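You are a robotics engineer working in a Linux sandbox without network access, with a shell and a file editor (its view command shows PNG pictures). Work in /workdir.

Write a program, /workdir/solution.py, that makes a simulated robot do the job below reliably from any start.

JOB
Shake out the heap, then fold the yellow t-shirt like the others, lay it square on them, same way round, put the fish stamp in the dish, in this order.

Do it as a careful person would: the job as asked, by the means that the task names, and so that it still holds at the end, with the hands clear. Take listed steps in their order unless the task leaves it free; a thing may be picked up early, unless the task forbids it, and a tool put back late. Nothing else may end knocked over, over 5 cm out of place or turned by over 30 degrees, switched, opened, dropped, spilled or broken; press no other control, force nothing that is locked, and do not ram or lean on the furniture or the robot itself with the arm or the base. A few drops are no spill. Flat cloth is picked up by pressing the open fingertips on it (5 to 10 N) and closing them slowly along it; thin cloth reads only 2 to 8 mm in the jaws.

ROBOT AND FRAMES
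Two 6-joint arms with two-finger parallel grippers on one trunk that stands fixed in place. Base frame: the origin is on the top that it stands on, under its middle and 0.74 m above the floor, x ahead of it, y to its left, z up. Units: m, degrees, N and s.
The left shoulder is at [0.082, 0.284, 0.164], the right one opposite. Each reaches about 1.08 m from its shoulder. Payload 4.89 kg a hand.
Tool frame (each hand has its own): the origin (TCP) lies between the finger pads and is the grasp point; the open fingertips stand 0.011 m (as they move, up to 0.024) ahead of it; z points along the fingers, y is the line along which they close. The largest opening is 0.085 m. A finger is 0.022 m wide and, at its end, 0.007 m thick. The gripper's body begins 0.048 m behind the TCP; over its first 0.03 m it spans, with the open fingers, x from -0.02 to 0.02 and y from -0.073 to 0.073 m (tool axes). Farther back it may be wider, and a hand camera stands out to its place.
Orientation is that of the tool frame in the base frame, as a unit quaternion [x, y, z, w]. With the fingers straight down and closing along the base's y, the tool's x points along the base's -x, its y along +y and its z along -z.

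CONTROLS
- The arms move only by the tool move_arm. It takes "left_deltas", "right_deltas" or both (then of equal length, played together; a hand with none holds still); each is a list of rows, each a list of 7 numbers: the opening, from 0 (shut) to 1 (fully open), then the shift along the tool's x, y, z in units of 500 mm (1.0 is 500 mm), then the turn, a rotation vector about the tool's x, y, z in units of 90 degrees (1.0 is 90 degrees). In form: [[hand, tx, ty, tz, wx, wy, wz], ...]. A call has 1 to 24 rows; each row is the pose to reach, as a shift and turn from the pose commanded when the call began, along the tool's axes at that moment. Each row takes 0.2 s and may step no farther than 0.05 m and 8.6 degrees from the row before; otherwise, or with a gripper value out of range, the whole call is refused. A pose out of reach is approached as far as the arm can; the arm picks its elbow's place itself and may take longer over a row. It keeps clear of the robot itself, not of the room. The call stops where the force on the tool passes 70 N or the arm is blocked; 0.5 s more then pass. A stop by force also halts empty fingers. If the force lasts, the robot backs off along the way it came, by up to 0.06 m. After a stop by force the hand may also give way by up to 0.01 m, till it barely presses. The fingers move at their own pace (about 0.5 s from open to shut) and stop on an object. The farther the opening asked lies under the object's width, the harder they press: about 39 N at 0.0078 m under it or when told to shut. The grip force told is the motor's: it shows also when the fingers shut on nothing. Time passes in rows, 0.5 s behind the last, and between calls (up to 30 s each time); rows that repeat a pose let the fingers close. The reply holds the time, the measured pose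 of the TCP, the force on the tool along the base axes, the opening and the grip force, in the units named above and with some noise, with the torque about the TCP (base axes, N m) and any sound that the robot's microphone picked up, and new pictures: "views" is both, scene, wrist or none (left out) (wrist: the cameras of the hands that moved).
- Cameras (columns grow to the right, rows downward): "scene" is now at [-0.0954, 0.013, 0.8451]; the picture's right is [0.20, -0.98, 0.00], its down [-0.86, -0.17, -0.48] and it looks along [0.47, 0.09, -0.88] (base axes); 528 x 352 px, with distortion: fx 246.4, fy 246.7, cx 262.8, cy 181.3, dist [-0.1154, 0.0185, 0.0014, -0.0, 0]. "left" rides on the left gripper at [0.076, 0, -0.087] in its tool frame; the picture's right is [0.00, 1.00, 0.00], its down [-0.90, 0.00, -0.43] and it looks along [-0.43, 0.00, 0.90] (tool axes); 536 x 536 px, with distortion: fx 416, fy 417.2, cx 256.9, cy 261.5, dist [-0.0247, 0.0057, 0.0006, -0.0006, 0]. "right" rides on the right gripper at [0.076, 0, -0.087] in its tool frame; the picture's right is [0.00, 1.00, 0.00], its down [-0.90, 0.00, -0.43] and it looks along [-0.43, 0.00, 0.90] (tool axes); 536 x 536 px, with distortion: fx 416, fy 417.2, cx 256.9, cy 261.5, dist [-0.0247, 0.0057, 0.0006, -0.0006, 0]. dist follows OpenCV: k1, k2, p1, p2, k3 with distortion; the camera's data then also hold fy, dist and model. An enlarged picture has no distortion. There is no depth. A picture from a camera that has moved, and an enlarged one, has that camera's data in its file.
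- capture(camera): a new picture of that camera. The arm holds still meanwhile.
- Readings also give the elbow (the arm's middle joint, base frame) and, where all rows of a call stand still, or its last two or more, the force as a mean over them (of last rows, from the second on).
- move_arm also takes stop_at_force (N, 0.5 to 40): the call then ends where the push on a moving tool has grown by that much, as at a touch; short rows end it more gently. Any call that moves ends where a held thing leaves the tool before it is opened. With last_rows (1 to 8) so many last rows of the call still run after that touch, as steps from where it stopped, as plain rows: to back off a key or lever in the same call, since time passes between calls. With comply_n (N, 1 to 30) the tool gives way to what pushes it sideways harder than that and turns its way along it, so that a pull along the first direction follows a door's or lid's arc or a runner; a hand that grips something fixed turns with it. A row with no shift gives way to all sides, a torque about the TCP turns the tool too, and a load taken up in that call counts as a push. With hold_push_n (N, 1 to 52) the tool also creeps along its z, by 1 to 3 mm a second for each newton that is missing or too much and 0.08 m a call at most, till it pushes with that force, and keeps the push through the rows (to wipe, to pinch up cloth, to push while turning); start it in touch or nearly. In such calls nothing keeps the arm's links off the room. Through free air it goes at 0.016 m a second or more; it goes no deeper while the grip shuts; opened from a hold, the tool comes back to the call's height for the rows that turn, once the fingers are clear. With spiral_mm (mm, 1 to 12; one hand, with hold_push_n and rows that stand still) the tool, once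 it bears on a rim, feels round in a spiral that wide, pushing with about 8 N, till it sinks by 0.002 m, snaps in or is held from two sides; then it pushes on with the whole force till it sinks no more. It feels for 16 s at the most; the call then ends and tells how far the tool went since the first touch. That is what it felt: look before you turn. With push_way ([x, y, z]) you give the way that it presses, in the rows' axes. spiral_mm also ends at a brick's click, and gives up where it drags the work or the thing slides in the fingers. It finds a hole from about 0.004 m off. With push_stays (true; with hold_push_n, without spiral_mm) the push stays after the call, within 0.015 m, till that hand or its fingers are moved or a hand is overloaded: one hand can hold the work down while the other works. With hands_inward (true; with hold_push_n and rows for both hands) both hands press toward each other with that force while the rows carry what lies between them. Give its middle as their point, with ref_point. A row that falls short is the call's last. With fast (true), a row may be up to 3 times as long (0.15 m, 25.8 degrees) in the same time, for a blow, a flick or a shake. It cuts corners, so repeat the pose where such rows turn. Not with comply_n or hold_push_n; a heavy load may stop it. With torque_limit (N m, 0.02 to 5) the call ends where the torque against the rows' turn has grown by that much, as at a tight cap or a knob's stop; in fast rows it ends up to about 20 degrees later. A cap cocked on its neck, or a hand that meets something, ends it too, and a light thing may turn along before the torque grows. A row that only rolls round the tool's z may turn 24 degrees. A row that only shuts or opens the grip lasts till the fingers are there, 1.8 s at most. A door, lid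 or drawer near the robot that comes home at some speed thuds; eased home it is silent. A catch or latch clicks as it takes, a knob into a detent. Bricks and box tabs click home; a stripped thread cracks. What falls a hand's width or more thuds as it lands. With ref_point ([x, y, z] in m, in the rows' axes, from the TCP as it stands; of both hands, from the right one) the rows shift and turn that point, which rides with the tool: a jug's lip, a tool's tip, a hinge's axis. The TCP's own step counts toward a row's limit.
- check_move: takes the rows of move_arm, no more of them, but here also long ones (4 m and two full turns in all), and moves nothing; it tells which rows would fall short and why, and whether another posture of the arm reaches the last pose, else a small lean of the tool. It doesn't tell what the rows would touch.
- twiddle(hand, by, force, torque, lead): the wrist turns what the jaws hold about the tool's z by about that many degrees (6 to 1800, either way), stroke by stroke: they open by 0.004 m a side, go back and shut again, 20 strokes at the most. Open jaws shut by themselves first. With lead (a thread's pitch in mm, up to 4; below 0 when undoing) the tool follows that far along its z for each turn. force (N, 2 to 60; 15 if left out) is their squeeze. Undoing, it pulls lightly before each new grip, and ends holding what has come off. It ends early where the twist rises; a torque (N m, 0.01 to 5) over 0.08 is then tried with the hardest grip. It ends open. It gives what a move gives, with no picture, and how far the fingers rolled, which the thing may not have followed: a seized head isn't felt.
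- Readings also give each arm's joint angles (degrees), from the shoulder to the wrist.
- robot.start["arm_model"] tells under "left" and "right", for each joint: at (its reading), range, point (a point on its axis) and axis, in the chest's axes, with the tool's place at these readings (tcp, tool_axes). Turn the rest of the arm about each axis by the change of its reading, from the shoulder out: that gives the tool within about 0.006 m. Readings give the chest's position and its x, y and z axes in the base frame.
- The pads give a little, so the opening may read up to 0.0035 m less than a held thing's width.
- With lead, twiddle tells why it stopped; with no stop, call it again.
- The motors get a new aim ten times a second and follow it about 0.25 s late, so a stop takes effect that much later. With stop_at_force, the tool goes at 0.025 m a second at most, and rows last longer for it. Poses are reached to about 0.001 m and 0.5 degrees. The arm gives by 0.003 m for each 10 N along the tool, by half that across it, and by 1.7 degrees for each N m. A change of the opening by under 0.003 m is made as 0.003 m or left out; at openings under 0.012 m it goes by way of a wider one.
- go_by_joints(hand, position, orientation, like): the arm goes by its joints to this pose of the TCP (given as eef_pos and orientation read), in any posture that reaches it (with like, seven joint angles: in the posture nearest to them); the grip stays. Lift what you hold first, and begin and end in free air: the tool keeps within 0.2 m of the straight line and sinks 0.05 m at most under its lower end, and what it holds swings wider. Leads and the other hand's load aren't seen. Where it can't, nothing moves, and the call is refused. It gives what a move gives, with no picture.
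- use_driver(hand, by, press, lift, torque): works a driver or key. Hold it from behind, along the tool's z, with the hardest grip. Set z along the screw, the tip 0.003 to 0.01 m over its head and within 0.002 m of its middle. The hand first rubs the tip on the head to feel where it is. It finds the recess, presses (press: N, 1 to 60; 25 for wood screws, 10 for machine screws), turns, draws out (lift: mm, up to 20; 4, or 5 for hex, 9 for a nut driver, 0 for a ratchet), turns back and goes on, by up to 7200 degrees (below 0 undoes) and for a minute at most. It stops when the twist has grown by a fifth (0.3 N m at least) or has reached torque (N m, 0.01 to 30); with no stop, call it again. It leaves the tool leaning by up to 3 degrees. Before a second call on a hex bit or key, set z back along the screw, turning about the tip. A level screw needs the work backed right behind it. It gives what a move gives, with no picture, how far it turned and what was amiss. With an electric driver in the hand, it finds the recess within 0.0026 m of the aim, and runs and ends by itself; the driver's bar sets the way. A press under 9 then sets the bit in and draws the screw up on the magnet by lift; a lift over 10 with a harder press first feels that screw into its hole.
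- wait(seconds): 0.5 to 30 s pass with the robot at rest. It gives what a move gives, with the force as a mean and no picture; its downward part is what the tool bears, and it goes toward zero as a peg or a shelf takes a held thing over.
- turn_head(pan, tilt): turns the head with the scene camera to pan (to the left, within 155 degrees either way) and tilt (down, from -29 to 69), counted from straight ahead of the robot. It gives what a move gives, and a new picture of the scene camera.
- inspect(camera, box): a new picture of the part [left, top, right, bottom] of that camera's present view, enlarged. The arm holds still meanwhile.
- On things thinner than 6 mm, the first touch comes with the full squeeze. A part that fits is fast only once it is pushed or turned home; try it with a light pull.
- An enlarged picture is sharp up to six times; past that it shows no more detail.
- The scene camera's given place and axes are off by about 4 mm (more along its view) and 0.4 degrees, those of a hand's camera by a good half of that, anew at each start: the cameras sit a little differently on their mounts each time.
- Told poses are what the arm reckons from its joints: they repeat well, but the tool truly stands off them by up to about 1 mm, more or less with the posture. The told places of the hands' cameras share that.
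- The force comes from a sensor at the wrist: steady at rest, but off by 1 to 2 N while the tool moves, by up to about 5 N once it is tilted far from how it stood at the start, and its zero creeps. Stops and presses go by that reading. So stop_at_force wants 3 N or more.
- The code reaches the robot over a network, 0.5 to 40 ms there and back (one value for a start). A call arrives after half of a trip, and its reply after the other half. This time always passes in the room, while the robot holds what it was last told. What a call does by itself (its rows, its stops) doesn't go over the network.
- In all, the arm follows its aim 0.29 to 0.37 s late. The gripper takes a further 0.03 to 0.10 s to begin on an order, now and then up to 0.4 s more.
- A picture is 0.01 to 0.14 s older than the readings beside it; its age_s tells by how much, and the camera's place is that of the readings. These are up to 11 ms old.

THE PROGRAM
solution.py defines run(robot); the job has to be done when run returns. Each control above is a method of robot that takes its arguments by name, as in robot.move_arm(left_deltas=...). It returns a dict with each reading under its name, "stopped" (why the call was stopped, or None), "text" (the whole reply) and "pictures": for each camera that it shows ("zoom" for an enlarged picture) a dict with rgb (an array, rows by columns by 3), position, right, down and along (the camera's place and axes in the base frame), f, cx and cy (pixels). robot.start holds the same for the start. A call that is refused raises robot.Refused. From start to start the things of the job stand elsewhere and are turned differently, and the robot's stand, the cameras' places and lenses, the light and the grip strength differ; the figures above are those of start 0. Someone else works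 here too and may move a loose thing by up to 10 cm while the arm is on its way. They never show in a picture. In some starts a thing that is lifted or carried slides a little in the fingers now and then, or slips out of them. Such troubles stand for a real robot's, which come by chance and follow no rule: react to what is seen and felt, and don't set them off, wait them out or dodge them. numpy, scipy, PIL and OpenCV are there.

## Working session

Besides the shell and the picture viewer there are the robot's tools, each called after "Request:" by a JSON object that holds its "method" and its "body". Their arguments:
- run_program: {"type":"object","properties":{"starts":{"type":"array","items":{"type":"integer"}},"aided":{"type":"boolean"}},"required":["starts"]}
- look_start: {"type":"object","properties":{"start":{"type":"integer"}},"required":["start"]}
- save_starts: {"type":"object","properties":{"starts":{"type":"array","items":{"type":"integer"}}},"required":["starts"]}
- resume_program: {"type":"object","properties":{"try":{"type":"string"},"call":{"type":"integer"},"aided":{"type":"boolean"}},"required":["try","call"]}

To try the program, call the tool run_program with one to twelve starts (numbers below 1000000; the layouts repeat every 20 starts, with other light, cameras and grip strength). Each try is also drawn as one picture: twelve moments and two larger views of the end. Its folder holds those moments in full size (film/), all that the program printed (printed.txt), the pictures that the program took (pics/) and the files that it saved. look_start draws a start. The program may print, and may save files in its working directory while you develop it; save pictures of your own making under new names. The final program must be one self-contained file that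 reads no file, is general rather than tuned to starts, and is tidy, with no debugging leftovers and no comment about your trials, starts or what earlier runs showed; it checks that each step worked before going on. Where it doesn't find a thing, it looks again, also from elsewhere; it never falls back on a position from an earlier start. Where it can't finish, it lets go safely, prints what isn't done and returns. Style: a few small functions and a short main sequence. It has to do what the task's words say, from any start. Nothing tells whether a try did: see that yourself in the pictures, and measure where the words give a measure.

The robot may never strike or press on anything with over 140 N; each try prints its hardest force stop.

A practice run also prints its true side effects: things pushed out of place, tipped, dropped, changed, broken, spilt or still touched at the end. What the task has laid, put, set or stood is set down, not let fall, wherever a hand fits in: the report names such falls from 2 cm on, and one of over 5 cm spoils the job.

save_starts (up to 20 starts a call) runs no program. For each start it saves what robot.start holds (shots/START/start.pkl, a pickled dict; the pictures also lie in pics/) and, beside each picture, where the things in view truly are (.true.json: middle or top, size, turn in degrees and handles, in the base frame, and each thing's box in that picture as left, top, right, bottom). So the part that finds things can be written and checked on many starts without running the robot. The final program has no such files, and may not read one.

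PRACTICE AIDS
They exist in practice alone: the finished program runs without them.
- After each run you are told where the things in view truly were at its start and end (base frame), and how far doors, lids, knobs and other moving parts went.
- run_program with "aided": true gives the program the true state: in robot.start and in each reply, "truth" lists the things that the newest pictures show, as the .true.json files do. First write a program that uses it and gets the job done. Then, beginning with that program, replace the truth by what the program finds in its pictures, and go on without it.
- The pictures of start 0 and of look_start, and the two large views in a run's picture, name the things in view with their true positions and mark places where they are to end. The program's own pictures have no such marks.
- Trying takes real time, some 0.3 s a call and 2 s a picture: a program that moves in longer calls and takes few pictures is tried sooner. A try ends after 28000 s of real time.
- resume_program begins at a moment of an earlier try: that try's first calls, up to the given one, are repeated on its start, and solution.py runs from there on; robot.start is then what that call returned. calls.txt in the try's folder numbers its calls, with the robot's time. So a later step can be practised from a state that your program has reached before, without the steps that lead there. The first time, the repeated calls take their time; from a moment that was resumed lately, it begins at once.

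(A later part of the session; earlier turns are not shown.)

View /workdir/pics/m.png

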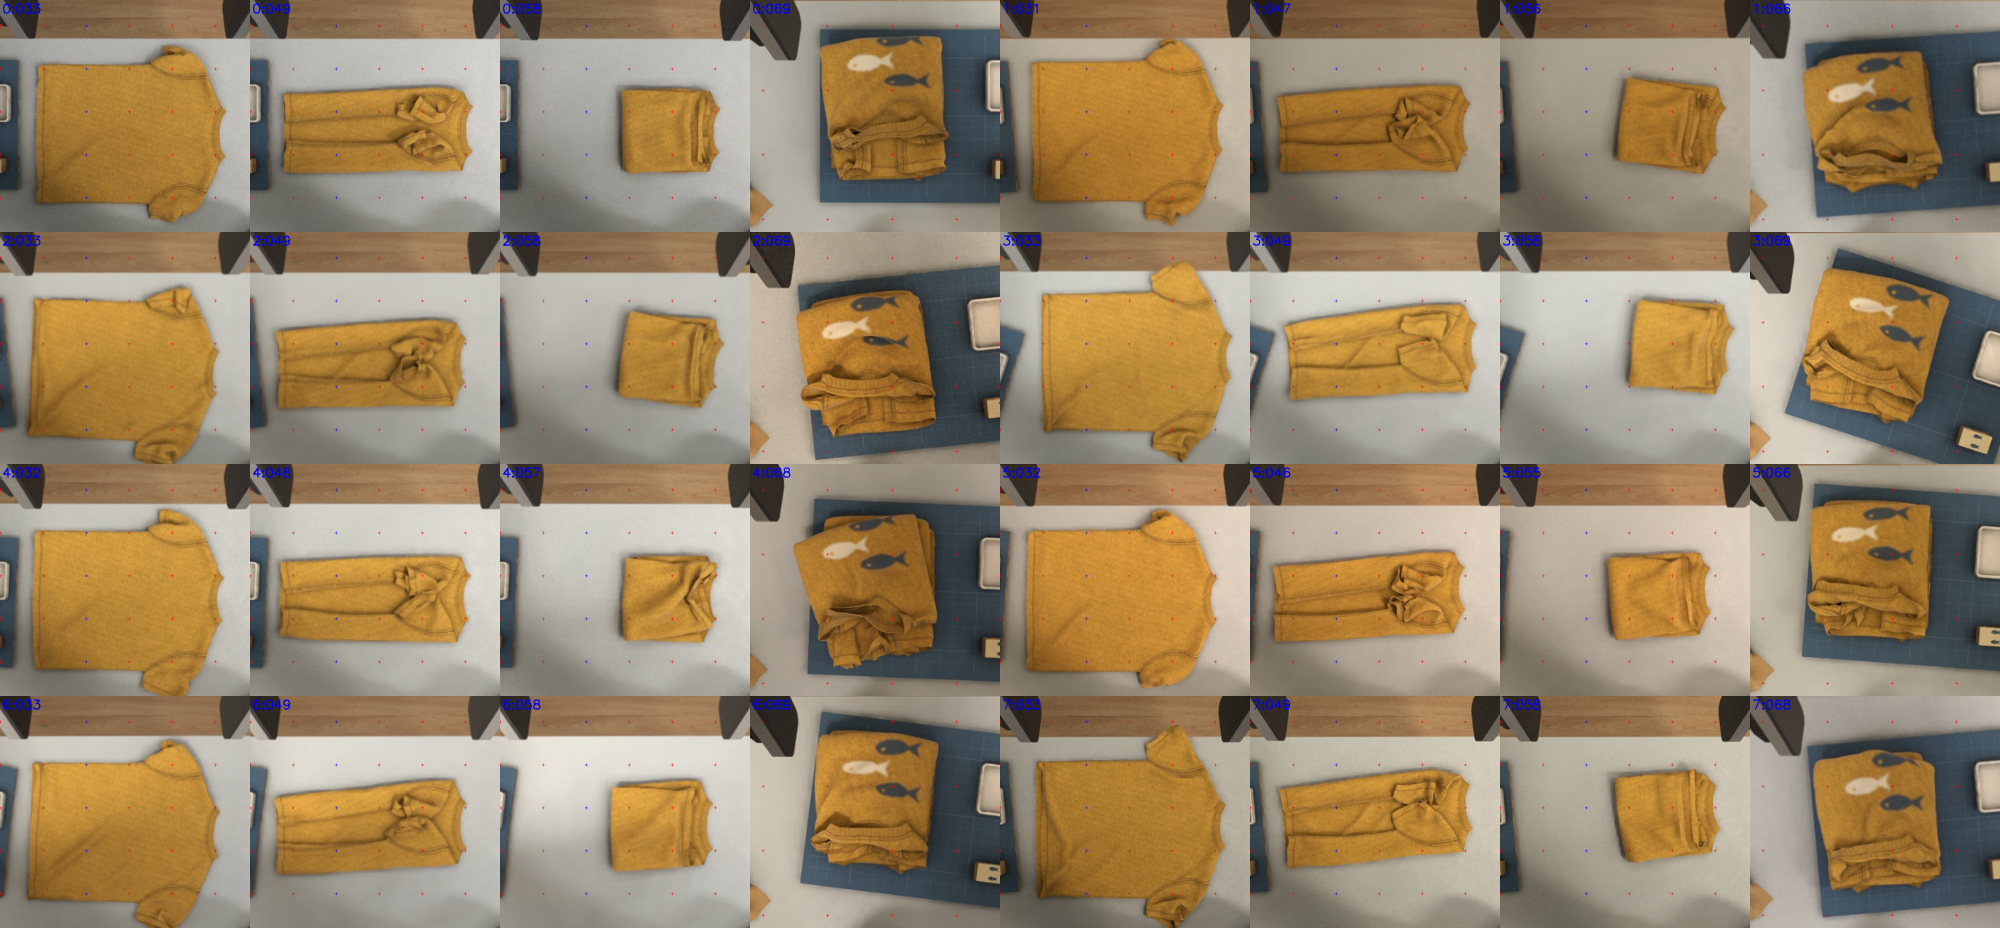

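```bash
cd /workdir; cat dev/sol.py
```

```text
"""Shake out the yellow t-shirt, fold it onto its pile and put the fish stamp in the dish."""
import cv2
import numpy as np
from scipy import ndimage
from scipy.spatial.transform import Rotation as Rot

HANDS = ("left", "right")
FINGER = 0.024      # shut fingertips ahead of the TCP
WRIST = 0.266       # wrist behind the fingertips
CELL = 0.002        # cell size of the maps
GRID = np.stack(np.meshgrid(np.arange(0.05, 0.72, CELL), np.arange(-0.5, 0.66, CELL), indexing="ij"), -1)
SIDE_IN, SIDE_OPEN, SIDE_TRAIL, SH_IN, SH_TO, CARRY_IN, CARRY_OPEN, CARRY_TRAIL, WIPE = 0.007, 0.35, 25, 0.007, 0.045, 0.035, 0.55, 0, 0.0


class Failed(Exception):
    """A step did not work."""


# Geometry

def unit(v):
    return np.asarray(v, float) / np.linalg.norm(v)


def heading(v):
    return np.degrees(np.arctan2(v[1], v[0]))


def axes(v):
    """Rows: the direction of v and the direction to its left."""
    x, y = unit(v)
    return np.array([[x, y], [-y, x]])


def span(points, along):
    """Right and left edge of a shape, cut across at the given first coordinate."""
    cut = points[abs(points[:, 0] - along) < 0.004, 1]
    return np.array([cut.min(), cut.max()]) if len(cut) else np.zeros(2)


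def attitude(turn=0, trail=0, lean=0, spin=0):
    """Fingers down, spun about themselves, tipped to the left by lean and ahead by trail, then turned."""
    return Rot.from_euler("ZYX", [turn, -trail, lean], degrees=True) * Rot.from_euler("ZY", [spin, 180], degrees=True)


def pair(middle, z, width, turn=0, trail=0, leans=(0, 0), grip=None):
    """Both hands side by side, leaning toward each other, their jaws closing across the line between them."""
    half = Rot.from_euler("z", turn, degrees=True).apply([0, width / 2, 0])
    return {hand: ([*middle, z] + side * half, attitude(turn, ahead, -side * lean, -90 * side), grip)
            for hand, side, ahead, lean in zip(HANDS, (1, -1), np.broadcast_to(trail, 2), leans)}


def pair_at(left, right, z=0, **options):
    return pair((left + right) / 2, z, np.linalg.norm(left - right), heading(left - right) - 90, **options)


# Motion

class Arms:
    """Moves the hands through waypoints {hand: (fingertip, rotation, opening)}; None keeps a value."""

    def __init__(self, robot):
        self.robot, self.state = robot, robot.start
        self.base = {h: np.array(robot.start["arm_model"][h]["point"][0]) for h in HANDS}
        self.pose = {h: (*self.measured(h), 1.0) for h in HANDS}

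    def measured(self, hand):
        rot = Rot.from_quat(self.state[hand + "_orientation"])
        return self.state[hand + "_eef_pos"] + rot.apply([0, 0, FINGER]), rot

    def gap(self, hand):
        return self.state[hand + "_finger_gap"]

    def picture(self, hand):
        return self.robot.capture(camera=hand)["pictures"][hand]

    def track(self, hand, start, goal, count):
        """TCP poses along a leg. Near its own base the wrist leans out, to keep the elbow off the wall."""
        t = np.linspace(0, 1, count + 1)[:, None]
        tips = (1 - t) * start[0] + t * goal[0]
        middle = -40 if hand == "left" else 40
        ends = (Rot.concatenate([start[1], goal[1]]) * attitude(middle).inv()).as_euler("XYZ")
        rots = Rot.from_euler("XYZ", (1 - t) * ends[0] + t * ends[1]) * attitude(middle)
        wrists = tips - rots.apply([0, 0, WRIST]) - self.base[hand]
        radius = np.hypot(wrists[:, :1], wrists[:, 1:2])
        lack = np.maximum(np.interp(wrists[:, 2:], [0.27, 0.41, 0.5], [0.285, 0.365, 0.39]) - radius, 0)
        rots = Rot.from_rotvec(np.cross([0, 0, 1], wrists) / radius * lack / WRIST) * rots
        return tips - rots.apply([0, 0, FINGER]), rots, (1 - t) * start[2] + t * goal[2]

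    def go(self, *ways, step=0.045, **options):
        hands = [h for h in HANDS if any(h in way for way in ways)]
        legs = {h: [] for h in hands}
        for way in ways:
            goal = {h: [new if new is not None else old for new, old in zip(way.get(h, [None] * 3), self.pose[h])]
                    for h in hands}
            count = 1
            for h in hands:
                places, rots, _ = self.track(h, self.pose[h], goal[h], 30)
                pace = np.maximum(np.linalg.norm(np.diff(places, axis=0), axis=1) / step,
                                  np.degrees((rots[:-1].inv() * rots[1:]).magnitude()) / 8)
                count = max(count, int(np.ceil(30 * pace.max())))
            for h in hands:
                first = 1 if legs[h] else 0
                legs[h].append([part[first:] for part in self.track(h, self.pose[h], goal[h], count)])
                self.pose[h] = goal[h]
        self.play({h: [join(parts) for join, parts in zip((np.vstack, Rot.concatenate, np.vstack), zip(*legs[h]))]
                   for h in hands}, options)

    def play(self, tracks, options):
        """Send the tracks as rows; fail where an arm is stopped or falls short."""
        length = len(next(iter(tracks.values()))[0]) - 1
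        for first in range(0, length, 24):
            last = min(first + 24, length)
            rows = {}
            for hand, (places, rots, grips) in tracks.items():
                back, part = rots[first].inv(), slice(first + 1, last + 1)
                rows[hand + "_deltas"] = np.hstack([grips[part].clip(0, 1), back.apply(places[part] - places[first]) / 0.5,
                                                    (back * rots[part]).as_rotvec(degrees=True) / 90]).tolist()
            self.state = self.robot.move_arm(**rows, **options)
            short = any(np.linalg.norm(tracks[h][0][last] - self.state[h + "_eef_pos"]) > 0.012 for h in tracks)
            if short or self.state["stopped"]:
                self.pose.update({h: (*self.measured(h), tracks[h][2][first, 0]) for h in tracks})
                if "stop_at_force" in options or LAX:
                    return
                raise Failed(self.state["stopped"] or "a pose was out of reach")

    def shifted(self, shift=(0, 0, 0), back=0.0, grip=None):
        """Waypoint with both hands shifted, and drawn back along their fingers."""
        return {h: (tip + np.array(shift) - rot.apply([0, 0, back]), None, grip) for h, (tip, rot, _) in self.pose.items()}


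def check_hold(arms):
    if min(arms.gap(h) for h in HANDS) < 0.0008:
        raise Failed("a hand does not hold the shirt")


def pinch(arms, spots, opening=0.45, clear=0.06, least=0.0008):
    """Press the open fingertips on the cloth and close them slowly along it; a hand that gets too little tries again."""
    def way(z, grip):
        return {h: (tip + [0, 0, z + 0.009 * abs(rot.apply([1, 0, 0])[2])], rot, grip) for h, (tip, rot, _) in spots.items()}
    for _ in range(3):
        arms.go(way(clear, opening), way(0.02, opening), way(0.008, opening),
                *[way(-0.001 - ARC * (opening * part) ** 2.5, opening * part) for part in (1, 1, 0.8, 0.6)],
                way(-0.001, opening * 0.4), way(-0.001, 0))
        spots = {h: spot for h, spot in spots.items() if arms.gap(h) < least}
        if not spots:
            return
        arms.go(way(0.003, 0.3))
        opening, clear = min(opening + 0.12, 1), 0.04
    check_hold(arms)


def let_go(arms, wipe=(0, 0)):
    """Open the hands, wipe the pinched edge flat if asked, and rise."""
    arms.go(arms.shifted(grip=0.35), *[arms.shifted((*np.multiply(wipe, part), 0.003)) for part in (0.5, 1) if any(wipe)],
            arms.shifted((*wipe, 0.005), back=0.02), arms.shifted((*wipe, 0.04), back=0.02))


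# Vision

def pixels(picture, points):
    ray = points - picture["position"]
    x, y = (ray @ picture[axis] / (ray @ picture["along"]) for axis in ("right", "down"))
    k1, k2 = picture["dist"][:2]
    r = x * x + y * y
    bend = 1 + k1 * r + k2 * r * r
    return np.float32(picture["cx"] + picture["f"] * x * bend), np.float32(picture["cy"] + picture["fy"] * y * bend)


def warmth(rgb):
    """How yellow each pixel is: the table reads 0, the board -0.2, wood 0.25 and the shirts over 0.55."""
    smooth = cv2.GaussianBlur(np.float32(rgb), (0, 0), 0.8) + 4
    value = np.log(smooth[..., 1] / smooth[..., 2])
    grey = value[(value > 0.02) & (value < 0.22)]
    return value - (np.median(grey) if len(grey) else 0.1)


def patches(mask):
    """The patches of a map, holes filled, as arrays of points, the largest first."""
    labels = ndimage.label(ndimage.binary_opening(mask))[0]
    large = np.flatnonzero(np.bincount(labels[labels > 0]) > 100)
    return sorted((GRID[ndimage.binary_fill_holes(labels == k)] for k in large), key=len, reverse=True)


def warmth_map(picture, z):
    """The picture's warmth, drawn on the level plane at height z."""
    return cv2.remap(warmth(picture["rgb"]), *pixels(picture, np.insert(GRID, 2, z, axis=2)), cv2.INTER_LINEAR)


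def survey(arms, hand, z=0.0):
    """Raise both hands clear and map the warmth at height z: by the right camera the table, by the left the board."""
    way = {"left": ([0.36, 0.38, 0.40], attitude(trail=-18), 1), "right": ([0.42, -0.1, 0.47], attitude(trail=-17), 1)}
    if any(np.linalg.norm(arms.pose[h][0] - np.array(way[h][0])) > 0.001 for h in HANDS):
        arms.go(way, way)
    return warmth_map(arms.picture(hand), z)


def find_cloth(arms, hand, z=0.0):
    """Points of the largest yellow thing in view, and of the print on it."""
    yellow = survey(arms, hand, z) > 0.42
    found = patches(yellow)
    if not found or len(found[0]) * CELL ** 2 < 0.01:
        raise Failed("no yellow cloth is in view")
    cells = tuple(np.rint((found[0] - GRID[0, 0]) / CELL).astype(int).T)
    return found[0], found[0][~yellow[cells]]


def hull(points, tolerance=0.002):
    return np.float64(cv2.approxPolyDP(cv2.convexHull(np.float32(points)), tolerance, True)[:, 0])


def find_hem(cloth):
    """Middle, width and inward axes of the hem: a straight edge between two square corners."""
    corners, best = hull(cloth, 0.012), (0.02, None)
    for a, b in zip(corners, np.roll(corners, 1, axis=0)):
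        if np.linalg.norm(b - a) < 0.15:
            continue
        frame = axes([b[1] - a[1], a[0] - b[0]])
        local = (cloth - a) @ frame.T
        sides = np.array([span(local, depth) for depth in (0.025, 0.05, 0.08, 0.11)])
        across = np.linspace(sides[0, 0] + 0.015, sides[0, 1] - 0.015, 12)
        depth = np.array([span(local[:, ::-1], v)[0] for v in across])
        line = np.polyval(np.polyfit(across, depth, 1), across)
        widths = sides[:, 1] - sides[:, 0]
        flaw = max(np.ptp(depth - line), np.ptp(widths) / 2, np.ptp(sides.mean(1)) / 2)
        if 0.27 < widths[0] < 0.35 and flaw < best[0]:
            best = flaw, a + np.c_[line, across][[0, -1]] @ frame
    return best[1]


def print_faces_robot(arms, middle):
    """Whether the head camera sees the print on the shirt that hangs over the given place."""
    scene = arms.robot.turn_head(pan=0, tilt=55)["pictures"]["scene"]
    u, v = pixels(scene, np.array([[middle[0], middle[1] + y, z] for y in (-0.22, 0.22) for z in (-0.05, 0.45)]))
    box = [int(u.min()), max(int(v.min()), 0), int(u.max()), int(v.max())]
    yellow = warmth(arms.robot.inspect(camera="scene", box=box)["pictures"]["zoom"]["rgb"]) > 0.42
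    shirt = ndimage.binary_fill_holes(ndimage.binary_opening(yellow, iterations=2))
    return (shirt & ~yellow).sum() > 0.008 * shirt.sum()


# The shirt

def shake(arms):
    up, down = arms.shifted((0, 0, 0.07)), arms.shifted()
    arms.go(*[up, up, down, down] * 2, step=0.14, fast=True)
    check_hold(arms)


def spread(arms, cloth, edge, border):
    """Take the cloth by its two farthest tips, stretch and shake it, and draw it in over the table's edge."""
    tips = hull(cloth)
    apart = np.linalg.norm(tips[:, None] - tips, axis=2)
    left, right = sorted(tips[list(np.unravel_index(apart.argmax(), apart.shape))], key=lambda tip: -tip[1])
    inward = 0.02 * unit(right - left)
    pinch(arms, pair_at(left + inward, right - inward), clear=0.12)
    y = border - 0.26
    arms.go(arms.shifted((0, 0, 0.15)), pair((edge - 0.06, y), 0.36, apart.max() - 0.05))
    arms.go(pair((edge - 0.06, y), 0.36, 0.56), stop_at_force=3)
    width = np.linalg.norm(arms.pose["left"][0] - arms.pose["right"][0]) - 0.02
    arms.go(pair((edge - 0.02, y), 0.36, width))
    shake(arms)
    arms.go(pair((edge + 0.07, y), 0.31, width), pair((edge + 0.05, y), 0.125, width),
            pair((edge - 0.08, y), 0.037, width, trail=-20), pair((edge - 0.32, y), 0.02, width, trail=-30))
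    let_go(arms)


def lay_flat(arms, hem, edge, border):
    """Hang the shirt from its hem, shake it and lay it print down along the table, the hem toward the board."""
    left, right = sorted(hem, key=lambda corner: -corner[1])
    pinch(arms, pair_at(left, right))
    width, x, end = np.linalg.norm(left - right) - 0.003, edge - 0.222, border - 0.05
    arms.go(pair((edge - 0.14, -0.08), 0.23, width), pair((edge - 0.15, -0.07), 0.45, width))
    shake(arms)
    way = -1 if print_faces_robot(arms, (edge - 0.15, -0.07)) else 1

    def along(behind, z, trail):
        return pair((x, end - behind), z, width, 90 * way, -way * trail * np.array([1, 0.7])[::way], (-trail / 4, 0)[::way])
    arms.go(pair((edge - 0.13, -0.08), 0.45, width, 45 * way, -25 * way), along(0.32, 0.45, 50), along(0.46, 0.435, 60),
            along(0.40, 0.375, 60), along(0.22, 0.185, 45), along(0.065, 0.038, 25), along(0.03, 0.02, 14), along(0, 0.006, 8))
    check_hold(arms)
    let_go(arms)


def shirt_frame(cloth, shift=0.0):
    """The middle between the collar's tips, axes from there to the other end, and the cloth in them."""
    tips = [cloth[np.argmax(cloth @ [slant, -1])] for slant in (-0.25, 0.25)]
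    origin, y = np.mean(tips, axis=0), cloth[:, 1].max() - 0.06
    near, far = span(cloth[:, ::-1], y)
    frame = axes([near + shift if shift else (near + far) / 2, y] - origin)
    return origin, frame, (cloth - origin) @ frame.T


def fold_over(arms, spots, goals, opening, wipe):
    """Pinch two spots and carry them over in an arc to their goals."""
    pinch(arms, spots, opening)

    def way(done, rise):
        return {h: (a + done * (b - a) + [0, 0, rise * np.linalg.norm(b - a) / 2], first * (first.inv() * last) ** done, None)
                for h, (a, first, _), (b, last, _) in zip(HANDS, spots.values(), goals.values())}
    arms.go(way(0.18, 0.55), way(0.5, 0.85), way(0.82, 0.55), way(1, 0), step=0.03)
    check_hold(arms)
    let_go(arms, wipe)


def fold_side(arms, cloth, side, half, edge):
    """Fold hem corner and sleeve over: the far ones (side 1) or the near ones (side -1)."""
    origin, frame, _ = shirt_frame(cloth, half)
    frame[1] *= -side
    local = (cloth[cloth[:, 0] < edge] - origin) @ frame.T
    outer = span(local, local[:, 0].max() - 0.04)[1]
    corner = [span(local[:, ::-1], outer - 0.015)[1] - 0.017, outer - SIDE_IN]
    top = local[local[:, 0] < 0.18]
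    sleeve = top[np.argmax(top @ [-0.3, 1])] + [0.004, -SIDE_IN - 0.003]
    spots = np.array([corner, sleeve])
    goals = np.c_[spots[:, 0], [0.19, 0.212] - spots[:, 1]]
    leans = (5, 10 * side - 10)
    fold_over(arms, pair_at(*(origin + spots @ frame), leans=leans),
              pair_at(*(origin + goals @ frame), 0.006 + SIDE_TRAIL / 4000, trail=side * SIDE_TRAIL, leans=leans), SIDE_OPEN, -SIDE_WIPE * frame[1])


def fold_in_half(arms, cloth):
    """Bring the hem up to just under the shoulders."""
    origin, frame, local = shirt_frame(cloth)
    across = span(local, local[:, 0].max() - 0.03) + [0.018, -0.018]
    spots = np.c_[[span(local[:, ::-1], v)[1] - SH_IN for v in across], across]
    goals = np.c_[[SH_TO] * 2, across - across.mean()]
    fold_over(arms, pair_at(*(origin + spots @ frame), leans=(8, 18)),
              pair_at(*(origin + goals @ frame), 0.017, leans=(25, -10)), 0.4, -0.03 * frame[0])


def find_pile(arms):
    """The middle of the top shirt's folded end, and axes that lead from its collar to that end."""
    cloth, fish = find_cloth(arms, "left", 0.04)
    box = cv2.boxPoints(cv2.minAreaRect(np.float32(cloth)))
    axis = max(box[1] - box[0], box[2] - box[1], key=np.linalg.norm)
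    frame = axes(axis * np.sign((fish.mean(0) - box.mean(0)) @ axis))
    local = cloth @ frame.T
    end = local[:, 0].max()
    return np.array([end, span(local, end - 0.1).mean()]) @ frame, frame


def stack(arms, cloth, end, goal):
    """Lift the folded shirt by all layers of its shoulders and turn it over onto the pile, the folded end first."""
    origin, frame, local = shirt_frame(cloth)
    across = span(local, 0.05) + [0.02, -0.02]
    pinch(arms, pair_at(*(origin + [CARRY_IN, v] @ frame for v in across), trail=CARRY_TRAIL, leans=(25, -10)), CARRY_OPEN, least=0.006)
    width, length = np.ptp(across), span(local[:, ::-1], 0)[1] - CARRY_IN - CARRY_OPEN * 0.0425

    def before(far, z, trail):
        return pair(end - far * goal[0], z, width, heading(goal[0]), trail, (0, 22))
    arms.go(arms.shifted((*frame[0] * 0.06, 0.12)), arms.shifted((*frame[0] * 0.16, 0.23)),
            pair((0.45, 0.1), 0.3, width, -45, 0, (10, 15)), before(-0.025, length + 0.1, 25))
    check_hold(arms)
    arms.go(before(-0.02, length + 0.065, 25), before(length / 2, length / 2 + 0.06, 0), before(length, 0.074, -30), step=0.025)
    check_hold(arms)
    let_go(arms, -WIPE * goal[0])


def find_room(arms):
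    """The table's far edge (x) and the board's near border (y)."""
    board = patches(survey(arms, "left", 0.009) < -0.1)
    if not board:
        raise Failed("the board is not in view")
    floor = (survey(arms, "right") > 0.14)[:, 100:300].mean(1) > 0.9
    return GRID[floor.argmax(), 0, 0], board[0][:, 1].min()


def fold_shirt(arms, first=0):
    edge, border = find_room(arms)
    if first <= 0:
        spread(arms, find_cloth(arms, "right")[0], edge, border)
    if first <= 1:
        lay_flat(arms, find_hem(find_cloth(arms, "right")[0]), edge, border)
    if first <= 2:
        fold_side(arms, find_cloth(arms, "right")[0], 1, 0.16, edge)
    if first <= 3:
        fold_side(arms, find_cloth(arms, "right", 0.005)[0], -1, 0.16, edge)
    if first <= 4:
        fold_in_half(arms, find_cloth(arms, "right", 0.005)[0])
    if first <= 5:
        stack(arms, find_cloth(arms, "right", 0.015)[0], *find_pile(arms))
    find_pile(arms)


# The stamp

def find_box(mask, size):
    """Middle and heading (-115 to 65 degrees) of the patch that has the given length and width, or None."""
    best = (0.014, None)
    for patch in patches(mask):
        box = cv2.boxPoints(cv2.minAreaRect(np.float32(patch)))
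        sides = sorted((box[1] - box[0], box[2] - box[1]), key=np.linalg.norm, reverse=True)
        flaw = abs(np.linalg.norm(sides, axis=1) - size).max()
        if flaw < best[0] and len(patch) * CELL ** 2 > 0.5 * np.prod(size):
            best = flaw, (box.mean(0), (heading(sides[0]) + 115) % 180 - 115)
    return best[1]


def find_stamp(picture):
    warm = warmth_map(picture, 0.03)
    shirts = ndimage.binary_fill_holes(ndimage.binary_closing(warm > 0.5, iterations=10))
    found = (find_box(ndimage.binary_closing(warm > level, iterations=2) & ~ndimage.binary_dilation(shirts, iterations=2), (0.05, 0.033))
             for level in (0.15, 0.1, 0.2, 0.05))
    return next(filter(None, found), None)


def find_dish(picture):
    return find_box(warmth_map(picture, 0.023) > -0.05, (0.084, 0.069))


def find_stamp_and_dish(arms):
    for x, y in ((0.37, 0.2), (0.32, 0.14), (0.44, 0.16), (0.37, 0.27)):
        way = {"left": ([x, y, 0.27], attitude(trail=-22), 1)}
        arms.go(way, way)
        picture = arms.picture("left")
        found = find_stamp(picture), find_dish(picture)
        if all(found):
            return found
    raise Failed("the stamp or the dish is not in view")


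def over(box, z, grip=None):
    return {"left": (np.array([*box[0], z]), attitude(box[1], -34), grip)}


def move_stamp(arms, stamp, dish):
    """Take the stamp by its long sides, carry it low and set it down lengthwise in the dish."""
    arms.go(*[over(stamp, 0.08, 0.7)] * 2)
    seen = find_stamp(arms.picture("left"))
    if not seen or np.linalg.norm(seen[0] - stamp[0]) > 0.015:
        raise Failed("the stamp has been moved")
    arms.go(over(seen, 0.052))
    arms.go(over(seen, 0.019), stop_at_force=5)
    if arms.state["stopped"]:
        raise Failed("the fingers met something above the stamp")
    arms.go(over(seen, 0.019, 0))
    if not 0.02 < arms.gap("left") < 0.04:
        raise Failed("the stamp is not in the hand")
    arms.go(over(seen, 0.05), over(dish, 0.05), step=0.03)
    arms.go(over(dish, 0.016), step=0.003, stop_at_force=3)
    arms.go({"left": (None, None, 0.47)})
    arms.go(over(dish, 0.1))


def put_stamp(arms):
    for _ in range(5):
        stamp, dish = find_stamp_and_dish(arms)
        print("NOTE", stamp, dish)
        if np.linalg.norm(stamp[0] - dish[0]) < 0.015:
            return
        try:
            move_stamp(arms, stamp, dish)
        except Failed as why:
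            print(why)
            arms.go({"left": (None, None, 0.7)}, {"left": (arms.pose["left"][0] + [0, 0, 0.06], None, None)})


FIRST, LAX, ARC, SIDE_WIPE = 0, True, 0.012, 0.02


def run(robot):
    arms = Arms(robot)
    fold_shirt(arms, FIRST)
```

```bash
cd /workdir; cat dev/dbg.py; echo ------; cat dev/var.py; echo ------; cat dev/mk.sh; echo -----; cat dev/ed.py; echo -----; cat dev/show.py; echo -----; cat dev/lg.py; echo ----; cat dev/dr.sh; ls dev runs
```

```text
# ---- development only
import time, builtins, traceback
T0=time.time(); LOG=open("log.txt","w"); CUR={}
def log(*a): builtins.print(*a,file=LOG,flush=True)
KEYS=np.array([[0.5925, 0.368, 0.356], [0.5849, 0.3002, 0.3402], [0.539, 0.1542, 0.3299], [0.5659, 0.2053, 0.2687], [0.63, 0.4463, 0.2833], [0.5842, 0.4032, 0.3228], [0.5423, 0.1434, 0.3475], [0.6403, 0.1749, 0.2736], [0.6218, 0.3712, 0.2891], [0.529, 0.1879, 0.2899], [0.5383, 0.2965, 0.2851], [0.4969, 0.2593, 0.3627], [0.6328, 0.3057, 0.3308], [0.6107, 0.3185, 0.3215], [0.4802, 0.2905, 0.3116], [0.5863, 0.3525, 0.3269], [0.5221, 0.2037, 0.372], [0.5274, 0.1904, 0.3638], [0.6138, 0.2161, 0.3083], [0.6173, 0.3657, 0.3213]])
class Spy:
    def __init__(s,r):
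        s.r=r; s.start=dict(r.start); s.Refused=r.Refused; s.n=0
        s.start.setdefault("arm_model",{h:{"point":[[0.06,y,0]]} for h,y in zip(HANDS,(0.42,-0.42))})
    def __getattr__(s,k):
        def f(**kw):
            o=getattr(s.r,k)(**kw); s.n+=1
            names=[x.name for x in traceback.extract_stack() if x.name in globals() and x.name not in("run","fold_shirt","main")]
            t=[t for t in o.get("truth",[]) if t["name"]=="yellow t-shirt"]
            odd=[l for l in o["text"].split("\n") if l and not l.startswith(("left_","right_","chest","head","clock")) and "joints allow" not in l] if k=="move_arm" else []
            log(s.n,"/".join(names),k if k!="move_arm" else "",f"t{o.get('clock')} r{time.time()-T0:.0f}",
                *[f"|{o[h+'_eef_pos']} F{o[h+'_force']} g{o[h+'_finger_gap']*1e3:.1f}/{o[h+'_grasp_force']:.0f}" for h in HANDS if h+"_eef_pos" in o],
                *([f"TRUE {t[0]['own_corners']} {t[0]['neck']} {t[0]['lies_open']} {t[0]['top_z']}"] if t else []),*(["!!",o.get("stopped"),odd] if odd or o.get("stopped") else []))
            return o
        return f
main=run
def run(robot):
    d=np.linalg.norm(KEYS-robot.start.get("left_eef_pos",[0,0,0]),axis=1); v=int(d.argmin()) if d.min()<0.004 else -1
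    P=vary(v); globals().update(P); log("VAR",v,{k:x for k,x in P.items() if not callable(x)})
    try: main(Spy(robot))
    except Exception: log("!! EXC",traceback.format_exc()[-700:])
------
def vary(v):
    P={}
    P["CARRY_IN"],P["CARRY_OPEN"],P["SH_TO"]=[(0.04,0.8,0.06),(0.045,0.9,0.07),(0.05,0.75,0.06)][v%3]
    P["CARRY_TRAIL"]=[0,-4][v%2]
    P["WIPE"]=[0.02,0.04][v//4%2]
    P["SIDE_WIPE"],P["SIDE_TRAIL"]=[(0.025,25),(0.0,45),(0.02,45),(0.03,10)][(v+v//4)%4]
    return P
------
cd /workdir; cat dev/sol.py dev/dbg.py dev/var.py > solution.py
-----
import sys
class Ed:
    def __init__(s,f='/workdir/dev/sol.py'): s.f=f; s.s=open(f).read()
    def __call__(s,a,b):
        assert a in s.s,a
        s.s=s.s.replace(a,b); open(s.f,'w').write(s.s)
    def cut(s,a,b,new):
        i=s.s.index(a); j=s.s.index(b,i) if b else len(s.s); s.s=s.s[:i]+new+s.s[j:]; open(s.f,'w').write(s.s)
-----
"""show.py RUN 'r2,r3,l-1' cols width [starts]"""
from vis import *; from mos import mosaic; import glob,sys,re
ims=[]
for d in sorted(glob.glob(f'/workdir/runs/{sys.argv[1]}*'),key=lambda d:(d[14:17],int(re.search(r'start(\d+)',d)[1]))):
    k=re.search(r'start(\d+)',d)[1]
    if len(sys.argv)>5 and k not in sys.argv[5].split(','): continue
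    for w in sys.argv[2].split(','):
        fs=[f for f in sorted(glob.glob(d+'/pics/*_'+{'r':'right','l':'left','z':'zoom','s':'scene'}[w[0].lower()]+'.png')) if '/000_' not in f]
        try: fs=eval('fs[%s]'%w[1:])
        except IndexError: continue
        for f in ([fs] if isinstance(fs,str) else fs):
            im=top(load(f),x=(0.66,0.12),y=(0.2,-0.38),res=0.001) if w[0]=='r' else top(load(f),z=0.06,x=(0.54,0.18),y=(0.62,0.233),res=0.000667) if w[0]=='l' else cv2.imread(f)
            cv2.putText(im,k+':'+f.split('/')[-1][:3],(5,30),0,1,(255,0,0),2); ims.append(im)
mosaic(ims,'/workdir/pics/m.png',int(sys.argv[3]),int(sys.argv[4]))
-----
import sys,re,glob
for f in sorted(glob.glob(f'/workdir/runs/{sys.argv[1]}*/log.txt'),key=lambda f:(f[14:17],int(re.search(r'start(\d+)',f)[1]))):
    print('##',f.split('/')[-2],end=' '); txt=open(f).read(); body,_,exc=txt.partition('!! EXC')
    for l in body.split('\n'):
        if l.startswith(('VAR','NOTE')): print(l.replace("'",""),end='; '); continue
        g=re.findall(r' g([\d.]+)/(\d+)',l)
        if g and l.split()[1].endswith('pinch') and float(g[0][0])<20: print(l.split()[0],l.split()[1].split('/')[-2],'/'.join(x[0] for x in g),end='; ')
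        if '!!' in l and 'as was asked' not in l: print(l.split()[0],l.split()[1],l[l.index('!!'):][:230],end='; ')
    print(re.findall(r' r(\d+)',body)[-1:],exc.strip().split('\n')[-1][:200])
----
cd /workdir; for a in "8 0" "3 0" "3 1" "2 1"; do echo -n "== $a: "; python3 dev/d7.py $a | awk 'NF>4' | cut -d' ' -f1,2,5- | tr '\n' ';'; echo; done
dev:
c1.py
c2.py
c3.py
c4.py
d6.py
d7.py
d8.py
d9.py
d9h.py
dbg.py
dr.sh
dry.py
e1.py
e2.py
e3.py
e4.py
e5.py
e6.py
e7.py
ed.py
f1.py
kin.py
lg.py
lib.py
mk.sh
mos.py
show.py
sol.py
sol_tuck.py
var.py
vis.py

runs:
002_start0
003_start0
004_start0
004_start1
004_start2
004_start3
005_start0
005_start1
005_start10
005_start11
005_start2
005_start3
005_start4
005_start5
005_start6
005_start7
005_start8
005_start9
006_start0
006_start1
006_start2
006_start3
006_start4
006_start5
006_start6
006_start7
006_start8
006_start9
007_start0
007_start1
007_start2
007_start3
007_start4
007_start6
007_start7
007_start9
008_start12
008_start13
008_start14
008_start15
008_start16
008_start17
008_start18
008_start19
008_start22
008_start23
008_start27
008_start28
009_start0
009_start1
009_start10
009_start11
009_start2
009_start3
009_start4
009_start5
009_start6
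009_start7
009_start8
009_start9
010_start0
010_start1
010_start2
010_start3
010_start4
010_start5
010_start6
010_start7
011_start0
011_start1
011_start2
011_start3
011_start4
011_start5
011_start6
011_start7
012_start0
012_start1
012_start10
012_start11
012_start12
012_start14
012_start17
012_start18
012_start2
012_start3
012_start8
012_start9
013_start0
013_start14
013_start3
013_start8
014_start0
014_start1
014_start2
014_start3
014_start4
014_start5
014_start6
014_start7
```

```bash
cd /workdir; python3 dev/show.py 014 'r6,l2' 4 450; cat runs/014_start0/calls.txt | cut -c1-150; ls runs/014_start0 runs/014_start0/pics; cat dev/vis.py; cat dev/d9h.py
```

```text
1 2.3 s move_arm
2 2.4 s capture
3 2.4 s capture
4 2.5 s capture
5 8.6 s move_arm
6 14.7 s move_arm
7 17.4 s move_arm
8 24.4 s move_arm
9 25.4 s move_arm
10 27.7 s move_arm
11 32.0 s move_arm
12 33.9 s move_arm
13 37.2 s move_arm
14 37.3 s capture
15 43.7 s move_arm
16 46.8 s move_arm
17 49.1 s move_arm
18 50.3 s turn_head
19 50.3 s inspect
20 55.9 s move_arm
21 58.6 s move_arm
22 60.1 s move_arm
23 65.7 s move_arm
24 65.7 s capture
25 76.0 s move_arm
26 78.8 s move_arm
27 80.7 s move_arm
28 85.0 s move_arm
29 85.0 s capture
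30 96.0 s move_arm
31 101.7 s move_arm
32 104.5 s move_arm
33 106.3 s move_arm
34 109.9 s move_arm
35 109.9 s capture
36 116.2 s move_arm
37 124.0 s move_arm
38 128.6 s move_arm
39 130.5 s move_arm
40 136.1 s move_arm
41 136.1 s capture
42 136.1 s capture
43 141.7 s move_arm
44 148.6 s move_arm
45 153.7 s move_arm
46 156.7 s move_arm
47 158.6 s move_arm
48 162.1 s move_arm
49 162.2 s capture
runs/014_start0:
calls.txt
film
film.png
log.txt
pics
printed.txt
solution.py

runs/014_start0/pics:
000_left.json
000_left.png
000_right.json
000_right.png
000_scene.json
000_scene.png
002_left.json
002_left.png
003_right.json
003_right.png
004_right.json
004_right.png
019_right.json
019_right.png
025_scene.json
025_scene.png
026_zoom.json
026_zoom.png
033_right.json
033_right.png
040_right.json
040_right.png
049_right.json
049_right.png
058_right.json
058_right.png
059_left.json
059_left.png
069_left.json
069_left.png
import numpy as np, cv2, json
def load(f):
    p=json.load(open(f[:-4]+'.json')); p={k:(np.array(v) if isinstance(v,list) else v) for k,v in p.items()}
    p['rgb']=cv2.imread(f)[:,:,::-1].copy(); return p
def project(p,pts):
    d=np.asarray(pts,float)-p['position']; z=d@p['along']; x=d@p['right']/z; y=d@p['down']/z
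    k1,k2,p1,p2,k3=p.get('dist',np.zeros(5)); r=x*x+y*y; s=1+r*(k1+r*(k2+r*k3))
    u=x*s+2*p1*x*y+p2*(r+2*x*x); v=y*s+p1*(r+2*y*y)+2*p2*x*y
    return np.stack([p['cx']+p['f']*u,p['cy']+p.get('fy',p['f'])*v],-1)
def top(p,z=0.0,x=(0.65,-0.05),y=(0.65,-0.55),res=0.001,grid=True):
    X,Y=np.meshgrid(np.arange(x[0],x[1],-res),np.arange(y[0],y[1],-res),indexing='ij')
    uv=project(p,np.stack([X,Y,X*0+z],-1)).astype(np.float32)
    im=cv2.remap(p['rgb'],uv[...,0],uv[...,1],cv2.INTER_LINEAR)[:,:,::-1].copy()
    if grid:
        for gx in np.arange(-0.1,0.8,0.1):
            for gy in np.arange(-0.6,0.7,0.1):
                cv2.drawMarker(im,(int(round((y[0]-gy)/res)),int(round((x[0]-gx)/res))),(0,0,255) if abs(gy)>0.01 and abs(gx)>0.01 else (255,0,0),0,7)
    return im
import sys; sys.path.insert(0,'/workdir/dev')
from d7 import *; import itertools
from sol import pair
r=D(0,lambda:[]); A=sol.Arms(r)
def M(p):
    q={}
    for h,(t,ro,g) in p.items():
        a,b,_=A.track(h,(t,ro,0),(t,ro,0),1); q[h]=(a[0],b[0])
    return margins(q)
```

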